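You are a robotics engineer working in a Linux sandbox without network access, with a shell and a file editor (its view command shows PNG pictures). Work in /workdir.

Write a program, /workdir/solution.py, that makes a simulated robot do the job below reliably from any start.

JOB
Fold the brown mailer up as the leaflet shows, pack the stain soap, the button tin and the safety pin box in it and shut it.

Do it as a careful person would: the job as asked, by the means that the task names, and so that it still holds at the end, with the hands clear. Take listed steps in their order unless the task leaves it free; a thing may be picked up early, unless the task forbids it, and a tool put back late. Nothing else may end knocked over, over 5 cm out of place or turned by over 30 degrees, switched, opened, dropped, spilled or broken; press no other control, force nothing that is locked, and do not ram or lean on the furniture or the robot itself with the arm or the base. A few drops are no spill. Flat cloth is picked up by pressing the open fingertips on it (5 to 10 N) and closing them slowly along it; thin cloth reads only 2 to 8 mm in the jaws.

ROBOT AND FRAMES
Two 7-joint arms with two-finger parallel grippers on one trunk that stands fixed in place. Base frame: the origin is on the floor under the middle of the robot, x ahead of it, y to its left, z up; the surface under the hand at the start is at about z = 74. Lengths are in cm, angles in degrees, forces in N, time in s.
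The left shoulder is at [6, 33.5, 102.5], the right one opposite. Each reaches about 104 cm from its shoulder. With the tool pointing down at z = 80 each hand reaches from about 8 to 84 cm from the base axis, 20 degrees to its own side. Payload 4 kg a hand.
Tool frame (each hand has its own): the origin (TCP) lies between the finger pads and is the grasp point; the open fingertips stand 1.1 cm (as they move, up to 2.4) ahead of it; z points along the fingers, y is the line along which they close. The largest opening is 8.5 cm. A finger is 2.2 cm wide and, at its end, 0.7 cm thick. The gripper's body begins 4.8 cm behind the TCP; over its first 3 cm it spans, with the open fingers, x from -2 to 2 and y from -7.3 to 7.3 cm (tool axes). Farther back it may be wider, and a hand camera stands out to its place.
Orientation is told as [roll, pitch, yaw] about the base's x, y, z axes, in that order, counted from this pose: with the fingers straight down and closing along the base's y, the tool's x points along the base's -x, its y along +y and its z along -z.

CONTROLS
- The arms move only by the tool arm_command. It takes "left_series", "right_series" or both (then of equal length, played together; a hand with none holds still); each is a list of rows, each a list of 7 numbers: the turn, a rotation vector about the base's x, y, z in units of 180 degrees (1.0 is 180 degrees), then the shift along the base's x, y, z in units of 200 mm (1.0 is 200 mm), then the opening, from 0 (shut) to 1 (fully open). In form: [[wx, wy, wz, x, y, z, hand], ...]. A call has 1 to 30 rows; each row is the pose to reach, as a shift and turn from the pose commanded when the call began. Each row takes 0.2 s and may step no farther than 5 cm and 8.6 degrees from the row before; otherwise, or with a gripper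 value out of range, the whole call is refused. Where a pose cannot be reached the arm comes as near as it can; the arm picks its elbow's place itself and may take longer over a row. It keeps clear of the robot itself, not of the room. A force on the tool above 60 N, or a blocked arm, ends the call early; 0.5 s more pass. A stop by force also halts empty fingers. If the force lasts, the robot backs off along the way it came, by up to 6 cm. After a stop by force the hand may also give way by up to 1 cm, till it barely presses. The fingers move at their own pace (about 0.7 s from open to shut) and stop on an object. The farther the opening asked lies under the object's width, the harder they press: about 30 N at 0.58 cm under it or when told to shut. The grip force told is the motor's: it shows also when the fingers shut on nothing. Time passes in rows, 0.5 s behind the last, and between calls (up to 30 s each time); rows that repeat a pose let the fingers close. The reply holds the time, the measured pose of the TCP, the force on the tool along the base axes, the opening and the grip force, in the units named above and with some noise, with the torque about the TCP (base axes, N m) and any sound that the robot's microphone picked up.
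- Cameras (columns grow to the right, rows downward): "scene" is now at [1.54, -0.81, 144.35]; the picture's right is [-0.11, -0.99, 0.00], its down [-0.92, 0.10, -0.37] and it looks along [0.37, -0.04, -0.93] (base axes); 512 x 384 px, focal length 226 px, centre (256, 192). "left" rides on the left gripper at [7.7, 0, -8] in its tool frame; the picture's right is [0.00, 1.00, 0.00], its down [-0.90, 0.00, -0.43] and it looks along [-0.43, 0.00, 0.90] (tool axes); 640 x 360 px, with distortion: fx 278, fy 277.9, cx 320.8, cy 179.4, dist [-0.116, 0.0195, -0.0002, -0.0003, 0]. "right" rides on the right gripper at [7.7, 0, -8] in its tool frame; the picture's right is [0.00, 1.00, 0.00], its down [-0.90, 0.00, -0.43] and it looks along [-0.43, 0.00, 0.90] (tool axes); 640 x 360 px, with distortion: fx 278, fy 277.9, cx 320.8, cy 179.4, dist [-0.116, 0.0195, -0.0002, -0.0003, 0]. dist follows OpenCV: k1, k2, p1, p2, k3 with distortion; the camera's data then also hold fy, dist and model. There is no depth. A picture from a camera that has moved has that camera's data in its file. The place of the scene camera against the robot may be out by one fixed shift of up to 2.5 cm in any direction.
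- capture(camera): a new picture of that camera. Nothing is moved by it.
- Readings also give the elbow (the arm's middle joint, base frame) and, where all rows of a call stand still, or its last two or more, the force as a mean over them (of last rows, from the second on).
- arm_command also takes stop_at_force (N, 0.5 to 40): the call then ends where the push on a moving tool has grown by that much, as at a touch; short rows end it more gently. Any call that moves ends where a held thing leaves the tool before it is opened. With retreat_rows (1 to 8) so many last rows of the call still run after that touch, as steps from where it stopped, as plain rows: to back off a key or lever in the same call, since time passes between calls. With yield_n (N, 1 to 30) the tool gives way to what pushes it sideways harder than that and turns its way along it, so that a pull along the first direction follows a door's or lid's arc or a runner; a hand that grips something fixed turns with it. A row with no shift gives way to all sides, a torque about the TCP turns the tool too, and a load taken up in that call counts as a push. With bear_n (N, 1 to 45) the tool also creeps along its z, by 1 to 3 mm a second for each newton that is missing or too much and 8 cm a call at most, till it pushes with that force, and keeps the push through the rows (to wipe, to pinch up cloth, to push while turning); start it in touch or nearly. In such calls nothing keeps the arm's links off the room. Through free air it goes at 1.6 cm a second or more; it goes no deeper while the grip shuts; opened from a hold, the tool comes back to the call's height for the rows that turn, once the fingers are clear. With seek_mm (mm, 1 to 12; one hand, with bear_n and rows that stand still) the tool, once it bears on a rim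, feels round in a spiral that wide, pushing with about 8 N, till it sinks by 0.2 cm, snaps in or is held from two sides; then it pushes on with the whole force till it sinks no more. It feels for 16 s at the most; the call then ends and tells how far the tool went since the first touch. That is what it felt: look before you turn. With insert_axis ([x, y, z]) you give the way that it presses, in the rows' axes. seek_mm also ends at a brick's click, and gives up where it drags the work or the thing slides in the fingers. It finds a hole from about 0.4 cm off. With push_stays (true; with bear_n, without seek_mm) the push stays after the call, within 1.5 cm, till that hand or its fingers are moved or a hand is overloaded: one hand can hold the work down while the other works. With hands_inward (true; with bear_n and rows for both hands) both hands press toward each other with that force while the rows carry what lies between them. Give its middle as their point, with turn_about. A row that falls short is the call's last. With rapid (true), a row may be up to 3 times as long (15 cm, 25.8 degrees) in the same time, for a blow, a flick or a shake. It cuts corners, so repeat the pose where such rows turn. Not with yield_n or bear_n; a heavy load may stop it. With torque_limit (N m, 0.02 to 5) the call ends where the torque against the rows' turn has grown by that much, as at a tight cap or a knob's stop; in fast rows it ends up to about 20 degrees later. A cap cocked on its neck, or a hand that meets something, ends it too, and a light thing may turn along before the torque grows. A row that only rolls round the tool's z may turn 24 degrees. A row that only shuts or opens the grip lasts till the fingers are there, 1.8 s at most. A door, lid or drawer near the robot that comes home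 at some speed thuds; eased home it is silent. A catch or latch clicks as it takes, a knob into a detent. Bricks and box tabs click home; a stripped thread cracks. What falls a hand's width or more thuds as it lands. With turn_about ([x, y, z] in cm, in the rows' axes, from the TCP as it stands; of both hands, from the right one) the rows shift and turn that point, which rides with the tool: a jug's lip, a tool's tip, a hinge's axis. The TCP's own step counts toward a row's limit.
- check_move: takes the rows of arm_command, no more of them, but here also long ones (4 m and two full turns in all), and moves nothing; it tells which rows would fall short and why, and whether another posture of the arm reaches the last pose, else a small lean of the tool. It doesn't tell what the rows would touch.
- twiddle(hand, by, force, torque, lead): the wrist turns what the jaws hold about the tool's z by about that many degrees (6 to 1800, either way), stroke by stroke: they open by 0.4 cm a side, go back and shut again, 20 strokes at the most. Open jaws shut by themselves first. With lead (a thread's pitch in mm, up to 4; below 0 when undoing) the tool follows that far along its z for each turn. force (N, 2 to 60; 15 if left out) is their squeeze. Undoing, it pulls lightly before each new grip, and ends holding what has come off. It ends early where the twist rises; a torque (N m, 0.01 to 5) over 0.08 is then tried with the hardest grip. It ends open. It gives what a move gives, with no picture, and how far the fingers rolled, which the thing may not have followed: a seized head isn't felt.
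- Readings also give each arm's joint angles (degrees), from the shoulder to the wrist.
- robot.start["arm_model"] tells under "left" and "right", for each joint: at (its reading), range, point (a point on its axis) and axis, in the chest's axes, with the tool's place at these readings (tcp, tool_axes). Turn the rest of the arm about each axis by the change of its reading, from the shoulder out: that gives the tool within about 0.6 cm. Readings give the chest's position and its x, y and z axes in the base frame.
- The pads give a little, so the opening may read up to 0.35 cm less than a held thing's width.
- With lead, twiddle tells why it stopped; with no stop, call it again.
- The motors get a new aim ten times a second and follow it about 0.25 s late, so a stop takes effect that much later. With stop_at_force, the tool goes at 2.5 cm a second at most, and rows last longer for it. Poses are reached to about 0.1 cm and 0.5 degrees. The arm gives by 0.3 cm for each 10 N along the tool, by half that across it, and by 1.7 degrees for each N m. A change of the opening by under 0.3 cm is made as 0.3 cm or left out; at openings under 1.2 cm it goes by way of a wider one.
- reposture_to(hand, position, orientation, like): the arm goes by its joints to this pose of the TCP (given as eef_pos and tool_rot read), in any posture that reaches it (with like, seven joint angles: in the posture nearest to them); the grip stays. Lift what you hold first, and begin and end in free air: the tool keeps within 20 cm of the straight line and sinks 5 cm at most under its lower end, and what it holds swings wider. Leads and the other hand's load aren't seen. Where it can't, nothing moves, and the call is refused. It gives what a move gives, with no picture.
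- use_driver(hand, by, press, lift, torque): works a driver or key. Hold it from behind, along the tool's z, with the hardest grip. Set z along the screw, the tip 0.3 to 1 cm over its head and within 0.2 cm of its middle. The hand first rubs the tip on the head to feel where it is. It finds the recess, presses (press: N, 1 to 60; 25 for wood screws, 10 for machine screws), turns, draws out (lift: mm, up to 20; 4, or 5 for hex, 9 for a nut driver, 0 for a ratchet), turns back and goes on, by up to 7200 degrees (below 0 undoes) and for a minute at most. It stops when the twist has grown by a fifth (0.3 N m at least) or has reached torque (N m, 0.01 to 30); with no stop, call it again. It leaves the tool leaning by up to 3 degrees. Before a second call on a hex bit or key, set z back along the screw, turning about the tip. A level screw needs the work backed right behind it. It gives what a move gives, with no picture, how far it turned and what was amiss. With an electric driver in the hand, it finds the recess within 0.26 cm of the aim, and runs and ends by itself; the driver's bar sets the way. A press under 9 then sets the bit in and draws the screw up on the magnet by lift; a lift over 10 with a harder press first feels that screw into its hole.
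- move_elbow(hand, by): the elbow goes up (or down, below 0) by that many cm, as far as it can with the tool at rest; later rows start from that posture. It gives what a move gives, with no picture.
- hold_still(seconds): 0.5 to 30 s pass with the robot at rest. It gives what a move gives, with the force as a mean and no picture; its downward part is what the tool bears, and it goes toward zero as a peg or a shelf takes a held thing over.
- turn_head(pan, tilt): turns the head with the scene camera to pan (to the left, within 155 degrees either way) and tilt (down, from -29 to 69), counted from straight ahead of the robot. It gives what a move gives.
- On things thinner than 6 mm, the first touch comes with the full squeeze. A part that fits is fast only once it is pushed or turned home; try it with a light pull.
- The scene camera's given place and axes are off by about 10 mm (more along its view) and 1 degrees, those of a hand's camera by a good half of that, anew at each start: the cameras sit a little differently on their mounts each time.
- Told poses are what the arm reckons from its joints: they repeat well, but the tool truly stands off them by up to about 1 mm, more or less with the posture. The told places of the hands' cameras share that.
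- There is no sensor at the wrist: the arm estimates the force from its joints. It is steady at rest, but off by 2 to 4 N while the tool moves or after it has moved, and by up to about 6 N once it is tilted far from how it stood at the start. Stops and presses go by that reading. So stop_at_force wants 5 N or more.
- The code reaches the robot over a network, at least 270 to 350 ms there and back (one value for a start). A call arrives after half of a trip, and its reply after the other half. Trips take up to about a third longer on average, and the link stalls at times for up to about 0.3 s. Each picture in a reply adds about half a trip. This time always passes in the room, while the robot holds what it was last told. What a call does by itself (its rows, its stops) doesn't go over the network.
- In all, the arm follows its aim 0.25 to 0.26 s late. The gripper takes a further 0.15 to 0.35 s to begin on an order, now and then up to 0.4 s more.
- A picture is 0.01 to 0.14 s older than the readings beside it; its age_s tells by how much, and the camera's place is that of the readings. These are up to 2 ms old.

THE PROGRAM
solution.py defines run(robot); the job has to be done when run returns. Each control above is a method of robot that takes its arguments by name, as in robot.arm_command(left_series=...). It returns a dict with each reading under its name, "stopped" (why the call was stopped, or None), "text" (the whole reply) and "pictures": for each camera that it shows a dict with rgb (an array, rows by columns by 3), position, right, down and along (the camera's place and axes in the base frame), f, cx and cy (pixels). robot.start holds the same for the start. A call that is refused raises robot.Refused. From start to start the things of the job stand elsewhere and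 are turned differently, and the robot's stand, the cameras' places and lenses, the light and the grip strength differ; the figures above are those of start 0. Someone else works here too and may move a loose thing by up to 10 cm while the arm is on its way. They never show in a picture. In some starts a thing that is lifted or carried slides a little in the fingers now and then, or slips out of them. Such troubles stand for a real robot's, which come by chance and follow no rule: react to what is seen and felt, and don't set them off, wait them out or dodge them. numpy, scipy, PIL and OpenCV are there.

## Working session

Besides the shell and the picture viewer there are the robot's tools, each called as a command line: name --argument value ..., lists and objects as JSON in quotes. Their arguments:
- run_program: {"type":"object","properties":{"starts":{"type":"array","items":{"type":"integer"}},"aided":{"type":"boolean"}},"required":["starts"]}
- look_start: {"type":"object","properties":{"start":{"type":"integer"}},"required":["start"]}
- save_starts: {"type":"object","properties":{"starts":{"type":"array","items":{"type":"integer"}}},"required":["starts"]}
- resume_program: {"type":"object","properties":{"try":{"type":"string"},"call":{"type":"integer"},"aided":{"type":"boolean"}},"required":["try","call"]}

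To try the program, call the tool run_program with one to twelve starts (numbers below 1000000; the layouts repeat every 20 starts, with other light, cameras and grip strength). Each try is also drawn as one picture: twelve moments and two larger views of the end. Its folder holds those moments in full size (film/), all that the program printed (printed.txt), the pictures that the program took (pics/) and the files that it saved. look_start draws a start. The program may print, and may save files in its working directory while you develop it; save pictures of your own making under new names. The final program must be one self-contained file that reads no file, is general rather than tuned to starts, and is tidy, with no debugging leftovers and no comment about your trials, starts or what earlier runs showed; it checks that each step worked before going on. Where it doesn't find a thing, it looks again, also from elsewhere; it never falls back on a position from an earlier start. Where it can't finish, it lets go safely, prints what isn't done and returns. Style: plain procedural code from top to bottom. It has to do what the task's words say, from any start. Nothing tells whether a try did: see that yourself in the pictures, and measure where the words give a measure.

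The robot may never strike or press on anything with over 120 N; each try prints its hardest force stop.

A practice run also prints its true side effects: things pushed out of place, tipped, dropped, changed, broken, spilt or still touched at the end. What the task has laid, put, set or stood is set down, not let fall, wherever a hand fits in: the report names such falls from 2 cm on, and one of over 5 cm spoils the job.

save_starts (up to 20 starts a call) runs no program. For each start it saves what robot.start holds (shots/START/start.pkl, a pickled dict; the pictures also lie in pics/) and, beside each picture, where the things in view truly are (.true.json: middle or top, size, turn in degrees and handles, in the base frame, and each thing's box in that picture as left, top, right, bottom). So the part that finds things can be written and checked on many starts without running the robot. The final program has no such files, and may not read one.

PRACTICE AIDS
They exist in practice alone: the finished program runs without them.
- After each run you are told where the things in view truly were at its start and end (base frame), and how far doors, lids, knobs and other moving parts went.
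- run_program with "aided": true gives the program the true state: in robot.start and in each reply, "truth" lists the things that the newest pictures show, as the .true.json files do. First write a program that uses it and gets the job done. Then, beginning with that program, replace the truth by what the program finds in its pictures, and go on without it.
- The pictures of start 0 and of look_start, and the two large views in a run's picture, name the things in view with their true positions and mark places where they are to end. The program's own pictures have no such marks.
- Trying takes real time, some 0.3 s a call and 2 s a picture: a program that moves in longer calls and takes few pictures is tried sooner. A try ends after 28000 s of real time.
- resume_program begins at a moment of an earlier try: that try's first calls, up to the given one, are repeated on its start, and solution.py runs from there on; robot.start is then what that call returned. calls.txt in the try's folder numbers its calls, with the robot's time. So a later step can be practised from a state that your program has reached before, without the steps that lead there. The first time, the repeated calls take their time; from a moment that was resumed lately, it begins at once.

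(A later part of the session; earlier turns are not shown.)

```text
truly, at the end (base frame, cm): brown mailer right wall top middle [43.5, 0.8, 80.5], turned to 86.6 degrees (shut 90.0, open 0.0); brown mailer left wall top middle [43.3, 18.9, 80.5], turned to 90.3 degrees (shut 90.0, open 0.0); brown mailer right outer wall middle [43.5, 0.5, 77.3], turned to 89.6 degrees (shut 90.0, open 0.0); brown mailer right lid wing middle [43.5, 1.6, 78.0], turned to 89.0 degrees (shut 90.0, open 0.0); brown mailer left outer wall middle [43.3, 19.2, 77.3], turned to 89.6 degrees (shut 90.0, open 0.0); brown mailer right inner wall middle [43.5, 1.2, 77.4], turned to 92.8 degrees (shut 90.0, open 0.0); brown mailer left lid wing middle [43.4, 18.1, 78.0], turned to 89.0 degrees (shut 90.0, open 0.0); brown mailer left inner wall middle [43.3, 18.5, 77.3], turned to 89.0 degrees (shut 90.0, open 0.0); brown mailer lid middle [43.5, 9.9, 80.3], turned to 90.0 degrees (shut 90.0, open 0.0); goods board middle [50.4, -28.5, 74.4], turned -101.0 degrees; brown mailer tuck flap middle [38.0, 9.8, 77.4], turned to 89.6 degrees (shut 90.0, open 0.0); brown mailer back wall middle [49.0, 9.9, 77.3], turned to 91.0 degrees (shut 90.0, open 0.0); brown mailer front wall middle [37.7, 9.8, 77.3], turned to 89.3 degrees (shut 90.0, open 0.0); mailer leaflet middle [67.5, 49.0, 88.3], turned -90.0 degrees; orange t-shirt middle [42.1, 62.6, 77.7], its own corners (two of the hem, then the upper outer ends) [[42.5, 54.7, 74.6], [41.7, 61.9, 74.6], [51.9, 67.5, 74.6], [34.4, 57.1, 74.6]], the middle of its top edge [44.4, 71.0, 75.0], 20% lying open; dryer basket middle [43.0, 62.3, 78.5], turned 0.0 degrees
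truly, parts that move: brown mailer lid turns from 90 (shut) to 0 (open) degrees: -0 at the start, -37.2 to 90.1 on the way, 90 at the end; brown mailer back wall turns from 90 (shut) to 0 (open) degrees: -0 at the start, -0 to 136 on the way, 91 at the end; brown mailer right lid wing turns from 90 (shut) to 0 (open) degrees: 0 at the start, -29.1 to 145.2 on the way, 89 at the end; brown mailer tuck flap turns from 90 (shut) to 0 (open) degrees: -0 at the start, -0 to 141.6 on the way, 89.6 at the end; brown mailer left lid wing turns from 90 (shut) to 0 (open) degrees: 0 at the start, 0 to 148.1 on the way, 89 at the end; brown mailer right back ear turns from 90 (shut) to 0 (open) degrees: 0 at the start, -2.9 to 144.7 on the way, 89.5 at the end; brown mailer left back ear turns from 90 (shut) to 0 (open) degrees: 0 at the start, -2.9 to 147.8 on the way, 89.5 at the end; brown mailer right outer wall turns from 90 (shut) to 0 (open) degrees: -0 at the start, -0.1 to 90.4 on the way, 89.6 at the end

start 96: the program ran to its end; ended at 1269 s after 472 calls; force stops 0; side effects: none; picture: runs/090_start96/film.png
truly, at the start (base frame, cm): brown mailer middle [38.3, 17.8, 74.1], turned -60.0 degrees; stain soap middle [49.7, -17.3, 75.7], turned 83.0 degrees; brown mailer inside top [38.6, 18.0, 74.3], turned -60.0 degrees; button tin middle [58.6, -19.0, 75.7], turned 79.0 degrees; safety pin box middle [41.4, -15.7, 75.7], turned 74.0 degrees; goods board middle [49.7, -17.3, 74.4], turned 79.0 degrees; brown mailer back wall middle [45.9, 22.3, 74.1], turned to -0.0 degrees (shut 90.0, open 0.0); brown mailer lid middle [53.4, 26.6, 74.1], turned to -0.0 degrees (shut 90.0, open 0.0); brown mailer right lid wing middle [58.7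, 17.5, 74.1], turned to 0.0 degrees (shut 90.0, open 0.0); brown mailer right back ear middle [51.5, 12.2, 74.1], turned to 0.0 degrees (shut 90.0, open 0.0); brown mailer left lid wing middle [48.1, 35.7, 74.1], turned to 0.0 degrees (shut 90.0, open 0.0); brown mailer left back ear middle [40.0, 32.1, 74.1], turned to 0.0 degrees (shut 90.0, open 0.0); brown mailer right inner wall middle [48.0, 1.0, 74.1], turned to 0.0 degrees (shut 90.0, open 0.0); brown mailer tuck flap middle [60.5, 30.7, 74.1], turned to -0.0 degrees (shut 90.0, open 0.0); brown mailer right outer wall middle [44.6, 7.0, 74.1], turned to -0.0 degrees (shut 90.0, open 0.0); brown mailer left outer wall middle [32.0, 28.7, 74.1], turned to -0.0 degrees (shut 90.0, open 0.0)
truly, at the end (base frame, cm): brown mailer left wall top middle [43.0, 19.1, 80.5], turned to 90.1 degrees (shut 90.0, open 0.0); brown mailer right wall top middle [43.1, 1.1, 80.5], turned to 85.9 degrees (shut 90.0, open 0.0); brown mailer left outer wall middle [43.0, 19.4, 77.3], turned to 89.6 degrees (shut 90.0, open 0.0); brown mailer right outer wall middle [43.1, 0.7, 77.3], turned to 89.6 degrees (shut 90.0, open 0.0); brown mailer left lid wing middle [43.1, 18.3, 78.0], turned to 91.0 degrees (shut 90.0, open 0.0); brown mailer right lid wing middle [43.1, 1.9, 78.0], turned to 89.0 degrees (shut 90.0, open 0.0); brown mailer left inner wall middle [43.0, 18.7, 77.4], turned to 89.3 degrees (shut 90.0, open 0.0); brown mailer right inner wall middle [43.1, 1.5, 77.4], turned to 93.4 degrees (shut 90.0, open 0.0); goods board middle [49.7, -17.3, 74.4], turned 79.0 degrees; brown mailer lid middle [43.1, 10.1, 80.3], turned to 90.4 degrees (shut 90.0, open 0.0); brown mailer tuck flap middle [37.7, 10.1, 77.3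], turned to 89.2 degrees (shut 90.0, open 0.0); brown mailer back wall middle [48.6, 10.1, 77.3], turned to 91.2 degrees (shut 90.0, open 0.0); brown mailer front wall middle [37.4, 10.1, 77.3], turned to 89.2 degrees (shut 90.0, open 0.0); mailer leaflet middle [67.5, 59.0, 88.3], turned -90.0 degrees; orange t-shirt middle [42.1, 72.6, 77.7], its own corners (two of the hem, then the upper outer ends) [[42.6, 64.7, 74.6], [41.7, 71.9, 74.6], [51.9, 77.5, 74.6], [34.4, 67.1, 74.6]], the middle of its top edge [44.4, 81.0, 75.0], 20% lying open; dryer basket middle [43.0, 72.3, 78.5], turned 0.0 degrees
truly, parts that move: brown mailer back wall turns from 90 (shut) to 0 (open) degrees: -0 at the start, -0 to 136.5 on the way, 91.2 at the end; brown mailer lid turns from 90 (shut) to 0 (open) degrees: -0 at the start, -38 to 90.5 on the way, 90.4 at the end; brown mailer right lid wing turns from 90 (shut) to 0 (open) degrees: 0 at the start, -29.5 to 147.3 on the way, 89 at the end; brown mailer right back ear turns from 90 (shut) to 0 (open) degrees: 0 at the start, -3.7 to 143.3 on the way, 89.5 at the end; brown mailer left lid wing turns from 90 (shut) to 0 (open) degrees: 0 at the start, 0 to 153.2 on the way, 91 at the end; brown mailer left back ear turns from 90 (shut) to 0 (open) degrees: 0 at the start, -3.7 to 145.5 on the way, 89.5 at the end; brown mailer right inner wall turns from 90 (shut) to 0 (open) degrees: 0 at the start, 0 to 107.5 on the way, 93.4 at the end; brown mailer tuck flap turns from 90 (shut) to 0 (open) degrees: -0 at the start, -0 to 141.7 on the way, 89.2 at the end

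start 97: the program ran to its end; ended at 1326 s after 481 calls; force stops 0; side effects: none; picture: runs/090_start97/film.png
truly, at the start (base frame, cm): brown mailer middle [37.0, 14.8, 74.1], turned -111.0 degrees; stain soap middle [48.6, -22.1, 75.7], turned -103.0 degrees; brown mailer inside top [37.3, 14.6, 74.3], turned -111.0 degrees; button tin middle [40.0, -19.4, 75.7], turned -107.0 degrees; safety pin box middle [56.7, -24.6, 75.7], turned -112.0 degrees; goods board middle [48.6, -22.1, 74.4], turned -107.0 degrees; brown mailer left back ear middle [49.2, 22.3, 74.1], turned to 0.0 degrees (shut 90.0, open 0.0); brown mailer left lid wing middle [57.1, 18.2, 74.1], turned to 0.0 degrees (shut 90.0, open 0.0); brown mailer back wall middle [45.2, 11.5, 74.1], turned to -0.0 degrees (shut 90.0, open 0.0); brown mailer lid middle [53.2, 8.4, 74.1], turned to -0.0 degrees (shut 90.0, open 0.0); brown mailer left outer wall middle [41.5, 26.4, 74.1], turned to -0.0 degrees (shut 90.0, open 0.0); brown mailer left wall top middle [42.8, 29.7, 74.1], turned to 0.0 degrees (shut 90.0, open 0.0); brown mailer tuck flap middle [60.9, 5.4, 74.1], turned to -0.0 degrees (shut 90.0, open 0.0); brown mailer left inner wall middle [44.1, 32.8, 74.1], turned to 0.0 degrees (shut 90.0, open 0.0); brown mailer right lid wing middle [49.4, -1.4, 74.1], turned to 0.0 degrees (shut 90.0, open 0.0); brown mailer right back ear middle [40.8, 0.9, 74.1], turned to 0.0 degrees (shut 90.0, open 0.0)
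truly, at the end (base frame, cm): brown mailer left wall top middle [39.5, 18.7, 80.4], turned to 91.0 degrees (shut 90.0, open 0.0); brown mailer right wall top middle [39.1, 0.7, 80.5], turned to 87.7 degrees (shut 90.0, open 0.0); brown mailer left outer wall middle [39.5, 19.0, 77.3], turned to 89.6 degrees (shut 90.0, open 0.0); brown mailer right outer wall middle [39.0, 0.3, 77.3], turned to 89.6 degrees (shut 90.0, open 0.0); brown mailer left lid wing middle [39.6, 17.9, 77.9], turned to 89.4 degrees (shut 90.0, open 0.0); brown mailer right lid wing middle [39.2, 1.4, 77.9], turned to 89.0 degrees (shut 90.0, open 0.0); brown mailer right inner wall middle [39.1, 1.0, 77.4], turned to 91.7 degrees (shut 90.0, open 0.0); brown mailer left inner wall middle [39.5, 18.3, 77.3], turned to 88.3 degrees (shut 90.0, open 0.0); goods board middle [48.6, -22.1, 74.4], turned -107.0 degrees; brown mailer lid middle [39.3, 9.7, 80.3], turned to 90.8 degrees (shut 90.0, open 0.0); brown mailer tuck flap middle [33.9, 9.8, 77.3], turned to 88.8 degrees (shut 90.0, open 0.0); brown mailer back wall middle [44.9, 9.5, 77.3], turned to 91.1 degrees (shut 90.0, open 0.0); brown mailer front wall middle [33.6, 9.8, 77.3], turned to 89.3 degrees (shut 90.0, open 0.0); mailer leaflet middle [62.5, 54.0, 88.3], turned -90.0 degrees; dryer basket middle [38.0, 67.3, 78.5], turned 0.0 degrees
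truly, parts that move: brown mailer left back ear turns from 90 (shut) to 0 (open) degrees: 0 at the start, -1.9 to 145.7 on the way, 89.5 at the end; brown mailer left lid wing turns from 90 (shut) to 0 (open) degrees: 0 at the start, 0 to 150.6 on the way, 89.4 at the end; brown mailer back wall turns from 90 (shut) to 0 (open) degrees: -0 at the start, -0 to 135.4 on the way, 91.1 at the end; brown mailer lid turns from 90 (shut) to 0 (open) degrees: -0 at the start, -36.9 to 90.9 on the way, 90.8 at the end; brown mailer left outer wall turns from 90 (shut) to 0 (open) degrees: -0 at the start, -0.1 to 90.4 on the way, 89.6 at the end; brown mailer left wall top turns from 90 (shut) to 0 (open) degrees: 0 at the start, 0 to 99.3 on the way, 91 at the end; brown mailer tuck flap turns from 90 (shut) to 0 (open) degrees: -0 at the start, -0 to 141.4 on the way, 88.8 at the end; brown mailer left inner wall turns from 90 (shut) to 0 (open) degrees: 0 at the start, -0.1 to 99.4 on the way, 88.3 at the end
packing the stain soap: stopped in row 30 (right hand): the held thing left the tool; the commanded pose is now the measured one

start 98: the program ran to its end; ended at 1112 s after 389 calls; force stops 0; side effects: none; picture: runs/090_start98/film.png
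truly, at the start (base frame, cm): brown mailer middle [39.8, 20.8, 74.1], turned -112.0 degrees; stain soap middle [45.0, -23.5, 75.7], turned -14.0 degrees; brown mailer inside top [40.2, 20.7, 74.3], turned -112.0 degrees; button tin middle [42.2, -32.1, 75.7], turned -18.0 degrees; safety pin box middle [47.6, -15.4, 75.7], turned -23.0 degrees; brown mailer back wall middle [48.0, 17.5, 74.1], turned to -0.0 degrees (shut 90.0, open 0.0); brown mailer right back ear middle [43.6, 6.9, 74.1], turned to 0.0 degrees (shut 90.0, open 0.0); goods board middle [45.0, -23.5, 74.4], turned -18.0 degrees; brown mailer right outer wall middle [35.2, 9.2, 74.1], turned to -0.0 degrees (shut 90.0, open 0.0); brown mailer front wall middle [31.7, 24.1, 74.1], turned to 0.0 degrees (shut 90.0, open 0.0); brown mailer lid middle [56.0, 14.3, 74.1], turned to -0.0 degrees (shut 90.0, open 0.0); brown mailer left back ear middle [52.2, 28.3, 74.1], turned to 0.0 degrees (shut 90.0, open 0.0); brown mailer right wall top middle [33.9, 6.0, 74.1], turned to 0.0 degrees (shut 90.0, open 0.0); brown mailer left outer wall middle [44.5, 32.4, 74.1], turned to -0.0 degrees (shut 90.0, open 0.0); brown mailer right front ear middle [27.5, 13.4, 74.1], turned to -0.0 degrees (shut 90.0, open 0.0); brown mailer right lid wing middle [52.1, 4.5, 74.1], turned to 0.0 degrees (shut 90.0, open 0.0)
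truly, at the end (base frame, cm): brown mailer middle [38.7, 10.0, 74.1], turned -91.0 degrees; stain soap middle [45.0, -23.5, 75.7], turned -14.0 degrees; brown mailer inside top [39.1, 9.9, 74.3], turned -91.0 degrees; button tin middle [42.2, -32.1, 75.7], turned -18.0 degrees; safety pin box middle [47.6, -15.4, 75.7], turned -23.0 degrees; brown mailer left lid wing middle [43.9, 18.1, 86.4], turned to 90.3 degrees (shut 90.0, open 0.0); brown mailer right lid wing middle [43.6, 1.5, 86.4], turned to 86.2 degrees (shut 90.0, open 0.0); brown mailer left wall top middle [38.8, 19.0, 80.4], turned to 90.9 degrees (shut 90.0, open 0.0); brown mailer right wall top middle [38.5, 0.9, 80.5], turned to 87.0 degrees (shut 90.0, open 0.0); brown mailer left outer wall middle [38.8, 19.3, 77.3], turned to 89.6 degrees (shut 90.0, open 0.0); brown mailer right outer wall middle [38.5, 0.6, 77.3], turned to 89.6 degrees (shut 90.0, open 0.0); brown mailer left inner wall middle [38.8, 18.6, 77.3], turned to 88.5 degrees (shut 90.0, open 0.0); brown mailer tuck flap middle [45.1, 9.8, 92.5], turned to 73.0 degrees (shut 90.0, open 0.0); brown mailer left front ear middle [35.7, 19.0, 77.2], turned to 89.5 degrees (shut 90.0, open 0.0); brown mailer right inner wall middle [38.5, 1.3, 77.4], turned to 92.4 degrees (shut 90.0, open 0.0); brown mailer right back ear middle [41.7, 0.9, 77.2], turned to 89.5 degrees (shut 90.0, open 0.0)
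truly, parts that move: brown mailer back wall turns from 90 (shut) to 0 (open) degrees: -0 at the start, -0 to 136.7 on the way, 89.3 at the end; brown mailer right back ear turns from 90 (shut) to 0 (open) degrees: 0 at the start, -4 to 144.2 on the way, 89.5 at the end; brown mailer right outer wall turns from 90 (shut) to 0 (open) degrees: -0 at the start, -0.2 to 90.4 on the way, 89.6 at the end; brown mailer front wall turns from 90 (shut) to 0 (open) degrees: 0 at the start, 0 to 136.3 on the way, 90.1 at the end; brown mailer lid turns from 90 (shut) to 0 (open) degrees: -0 at the start, -38.1 to 44.9 on the way, -15.6 at the end; brown mailer left back ear turns from 90 (shut) to 0 (open) degrees: 0 at the start, -4 to 147.5 on the way, 89.5 at the end; brown mailer right wall top turns from 90 (shut) to 0 (open) degrees: 0 at the start, 0 to 99.4 on the way, 87 at the end; brown mailer left outer wall turns from 90 (shut) to 0 (open) degrees: -0 at the start, -0.1 to 90.3 on the way, 89.6 at the end
Not done, from bending the left wing on: it failed four times

start 99: the program ran to its end; ended at 1244 s after 446 calls; force stops 0; side effects: none; picture: runs/090_start99/film.png
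truly, at the start (base frame, cm): brown mailer middle [30.4, 16.8, 74.1], turned -97.0 degrees; stain soap middle [39.7, -19.0, 75.7], turned 82.0 degrees; brown mailer inside top [30.8, 16.7, 74.3], turned -97.0 degrees; button tin middle [48.5, -20.9, 75.7], turned 78.0 degrees; safety pin box middle [31.4, -17.2, 75.7], turned 73.0 degrees; brown mailer left lid wing middle [49.0, 25.2, 74.1], turned to 0.0 degrees (shut 90.0, open 0.0); brown mailer lid middle [47.8, 14.7, 74.1], turned to -0.0 degrees (shut 90.0, open 0.0); brown mailer tuck flap middle [56.0, 13.8, 74.1], turned to -0.0 degrees (shut 90.0, open 0.0); brown mailer left back ear middle [40.4, 27.2, 74.1], turned to 0.0 degrees (shut 90.0, open 0.0); brown mailer back wall middle [39.2, 15.7, 74.1], turned to -0.0 degrees (shut 90.0, open 0.0); brown mailer right lid wing middle [46.6, 4.3, 74.1], turned to 0.0 degrees (shut 90.0, open 0.0); brown mailer left outer wall middle [31.9, 29.2, 74.1], turned to -0.0 degrees (shut 90.0, open 0.0); goods board middle [39.7, -19.0, 74.4], turned 78.0 degrees; brown mailer left wall top middle [32.3, 32.6, 74.1], turned to 0.0 degrees (shut 90.0, open 0.0); brown mailer right back ear middle [37.7, 4.3, 74.1], turned to 0.0 degrees (shut 90.0, open 0.0); brown mailer left inner wall middle [32.7, 36.0, 74.1], turned to 0.0 degrees (shut 90.0, open 0.0)
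truly, at the end (base frame, cm): brown mailer right wall top middle [39.8, 1.0, 80.5], turned to 87.1 degrees (shut 90.0, open 0.0); brown mailer left wall top middle [39.7, 19.0, 80.5], turned to 88.4 degrees (shut 90.0, open 0.0); brown mailer right outer wall middle [39.8, 0.6, 77.3], turned to 89.6 degrees (shut 90.0, open 0.0); brown mailer left outer wall middle [39.7, 19.4, 77.3], turned to 89.6 degrees (shut 90.0, open 0.0); brown mailer right lid wing middle [39.8, 1.8, 78.0], turned to 89.0 degrees (shut 90.0, open 0.0); goods board middle [39.7, -19.0, 74.4], turned 78.0 degrees; brown mailer left lid wing middle [39.8, 18.1, 78.0], turned to 92.0 degrees (shut 90.0, open 0.0); brown mailer right inner wall middle [39.8, 1.4, 77.4], turned to 92.3 degrees (shut 90.0, open 0.0); brown mailer left inner wall middle [39.7, 18.6, 77.4], turned to 90.9 degrees (shut 90.0, open 0.0); brown mailer lid middle [39.8, 10.0, 80.3], turned to 90.5 degrees (shut 90.0, open 0.0); brown mailer back wall middle [45.3, 10.0, 77.3], turned to 91.2 degrees (shut 90.0, open 0.0); brown mailer front wall middle [34.0, 10.0, 77.3], turned to 89.2 degrees (shut 90.0, open 0.0); mailer leaflet middle [62.5, 54.0, 88.3], turned -90.0 degrees; orange t-shirt middle [37.1, 67.6, 77.7], its own corners (two of the hem, then the upper outer ends) [[37.5, 59.7, 74.6], [36.7, 66.9, 74.6], [46.9, 72.5, 74.6], [29.4, 62.1, 74.6]], the middle of its top edge [39.4, 76.0, 75.0], 20% lying open; dryer basket middle [38.0, 67.3, 78.5], turned 0.0 degrees
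truly, parts that move: brown mailer left lid wing turns from 90 (shut) to 0 (open) degrees: 0 at the start, 0 to 154.7 on the way, 92 at the end; brown mailer lid turns from 90 (shut) to 0 (open) degrees: -0 at the start, -37.5 to 90.6 on the way, 90.5 at the end; brown mailer tuck flap turns from 90 (shut) to 0 (open) degrees: -0 at the start, -0 to 141.4 on the way, 89.1 at the end; brown mailer left back ear turns from 90 (shut) to 0 (open) degrees: 0 at the start, -2.9 to 147.2 on the way, 89.5 at the end; brown mailer back wall turns from 90 (shut) to 0 (open) degrees: -0 at the start, -0 to 136 on the way, 91.2 at the end; brown mailer right lid wing turns from 90 (shut) to 0 (open) degrees: 0 at the start, -30.5 to 146.7 on the way, 89 at the end; brown mailer left outer wall turns from 90 (shut) to 0 (open) degrees: -0 at the start, -0.1 to 90.4 on the way, 89.6 at the end; brown mailer left wall top turns from 90 (shut) to 0 (open) degrees: 0 at the start, 0 to 99.4 on the way, 88.4 at the end
```

```bash
cd /workdir; cat runs/090_start98/printed.txt; tail -75 runs/090_start98/calls.txt | cut -c1-170; ls runs/090_start98/pics/*.png | tail -24 | xargs -n1 basename | tr '\n' ' '; wc -l src/*
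```

```text
Not done, from bending the left wing on: it failed four times
314 893.8 s arm_command
315 896.9 s arm_command
316 899.9 s arm_command
317 906.7 s arm_command
318 908.3 s arm_command
319 917.1 s hold_still
320 919.9 s arm_command
321 924.5 s arm_command
322 926.7 s arm_command
323 928.1 s arm_command
324 930.1 s arm_command
325 930.4 s capture
326 930.9 s capture
327 934.7 s arm_command
328 940.2 s reposture_to
329 942.9 s reposture_to
330 945.5 s arm_command
331 947.9 s arm_command
332 954.8 s arm_command
333 956.4 s arm_command
334 965.2 s hold_still
335 967.9 s arm_command
336 972.5 s arm_command
337 974.7 s arm_command
338 976.3 s arm_command
339 978.2 s arm_command
340 978.5 s capture
341 979.0 s capture
342 983.1 s arm_command
343 984.6 s reposture_to
344 987.0 s arm_command
345 989.4 s arm_command
346 996.2 s arm_command
347 997.9 s arm_command
348 1006.6 s hold_still
349 1009.4 s arm_command
350 1014.1 s arm_command
351 1016.5 s arm_command
352 1018.0 s arm_command
353 1020.0 s arm_command
354 1020.2 s capture
355 1020.7 s capture
356 1024.9 s arm_command
357 1026.4 s reposture_to
358 1028.8 s arm_command
359 1031.2 s arm_command
360 1038.0 s arm_command
361 1039.6 s arm_command
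362 1048.4 s hold_still
363 1051.0 s arm_command
364 1055.6 s arm_command
365 1057.8 s arm_command
366 1059.2 s arm_command
367 1061.2 s arm_command
368 1061.5 s capture
369 1062.0 s capture
370 1065.8 s arm_command
371 1068.3 s reposture_to
372 1069.8 s reposture_to
373 1072.4 s arm_command
374 1074.8 s arm_command
375 1081.7 s arm_command
376 1083.2 s arm_command
377 1092.0 s hold_still
378 1094.8 s arm_command
379 1099.4 s arm_command
380 1101.6 s arm_command
381 1103.0 s arm_command
382 1105.0 s arm_command
383 1105.3 s capture
384 1105.7 s capture
385 1108.0 s arm_command
386 1109.0 s arm_command
387 1110.8 s arm_command
388 1111.8 s arm_command
230_left.png 231_right.png 258_left.png 259_right.png 276_left.png 277_right.png 300_left.png 301_right.png 331_left.png 332_right.png 342_left.png 343_right.png 363_left.png 364_right.png 377_left.png 378_right.png 393_left.png 394_right.png 407_left.png 408_right.png 422_left.png 423_right.png 438_left.png 439_right.png # notes (dev)
  355 src/a_base.py
  318 src/b_see.py
  502 src/c_fold.py
  374 src/d_pack.py
   73 src/e_run.py
 1622 total
```

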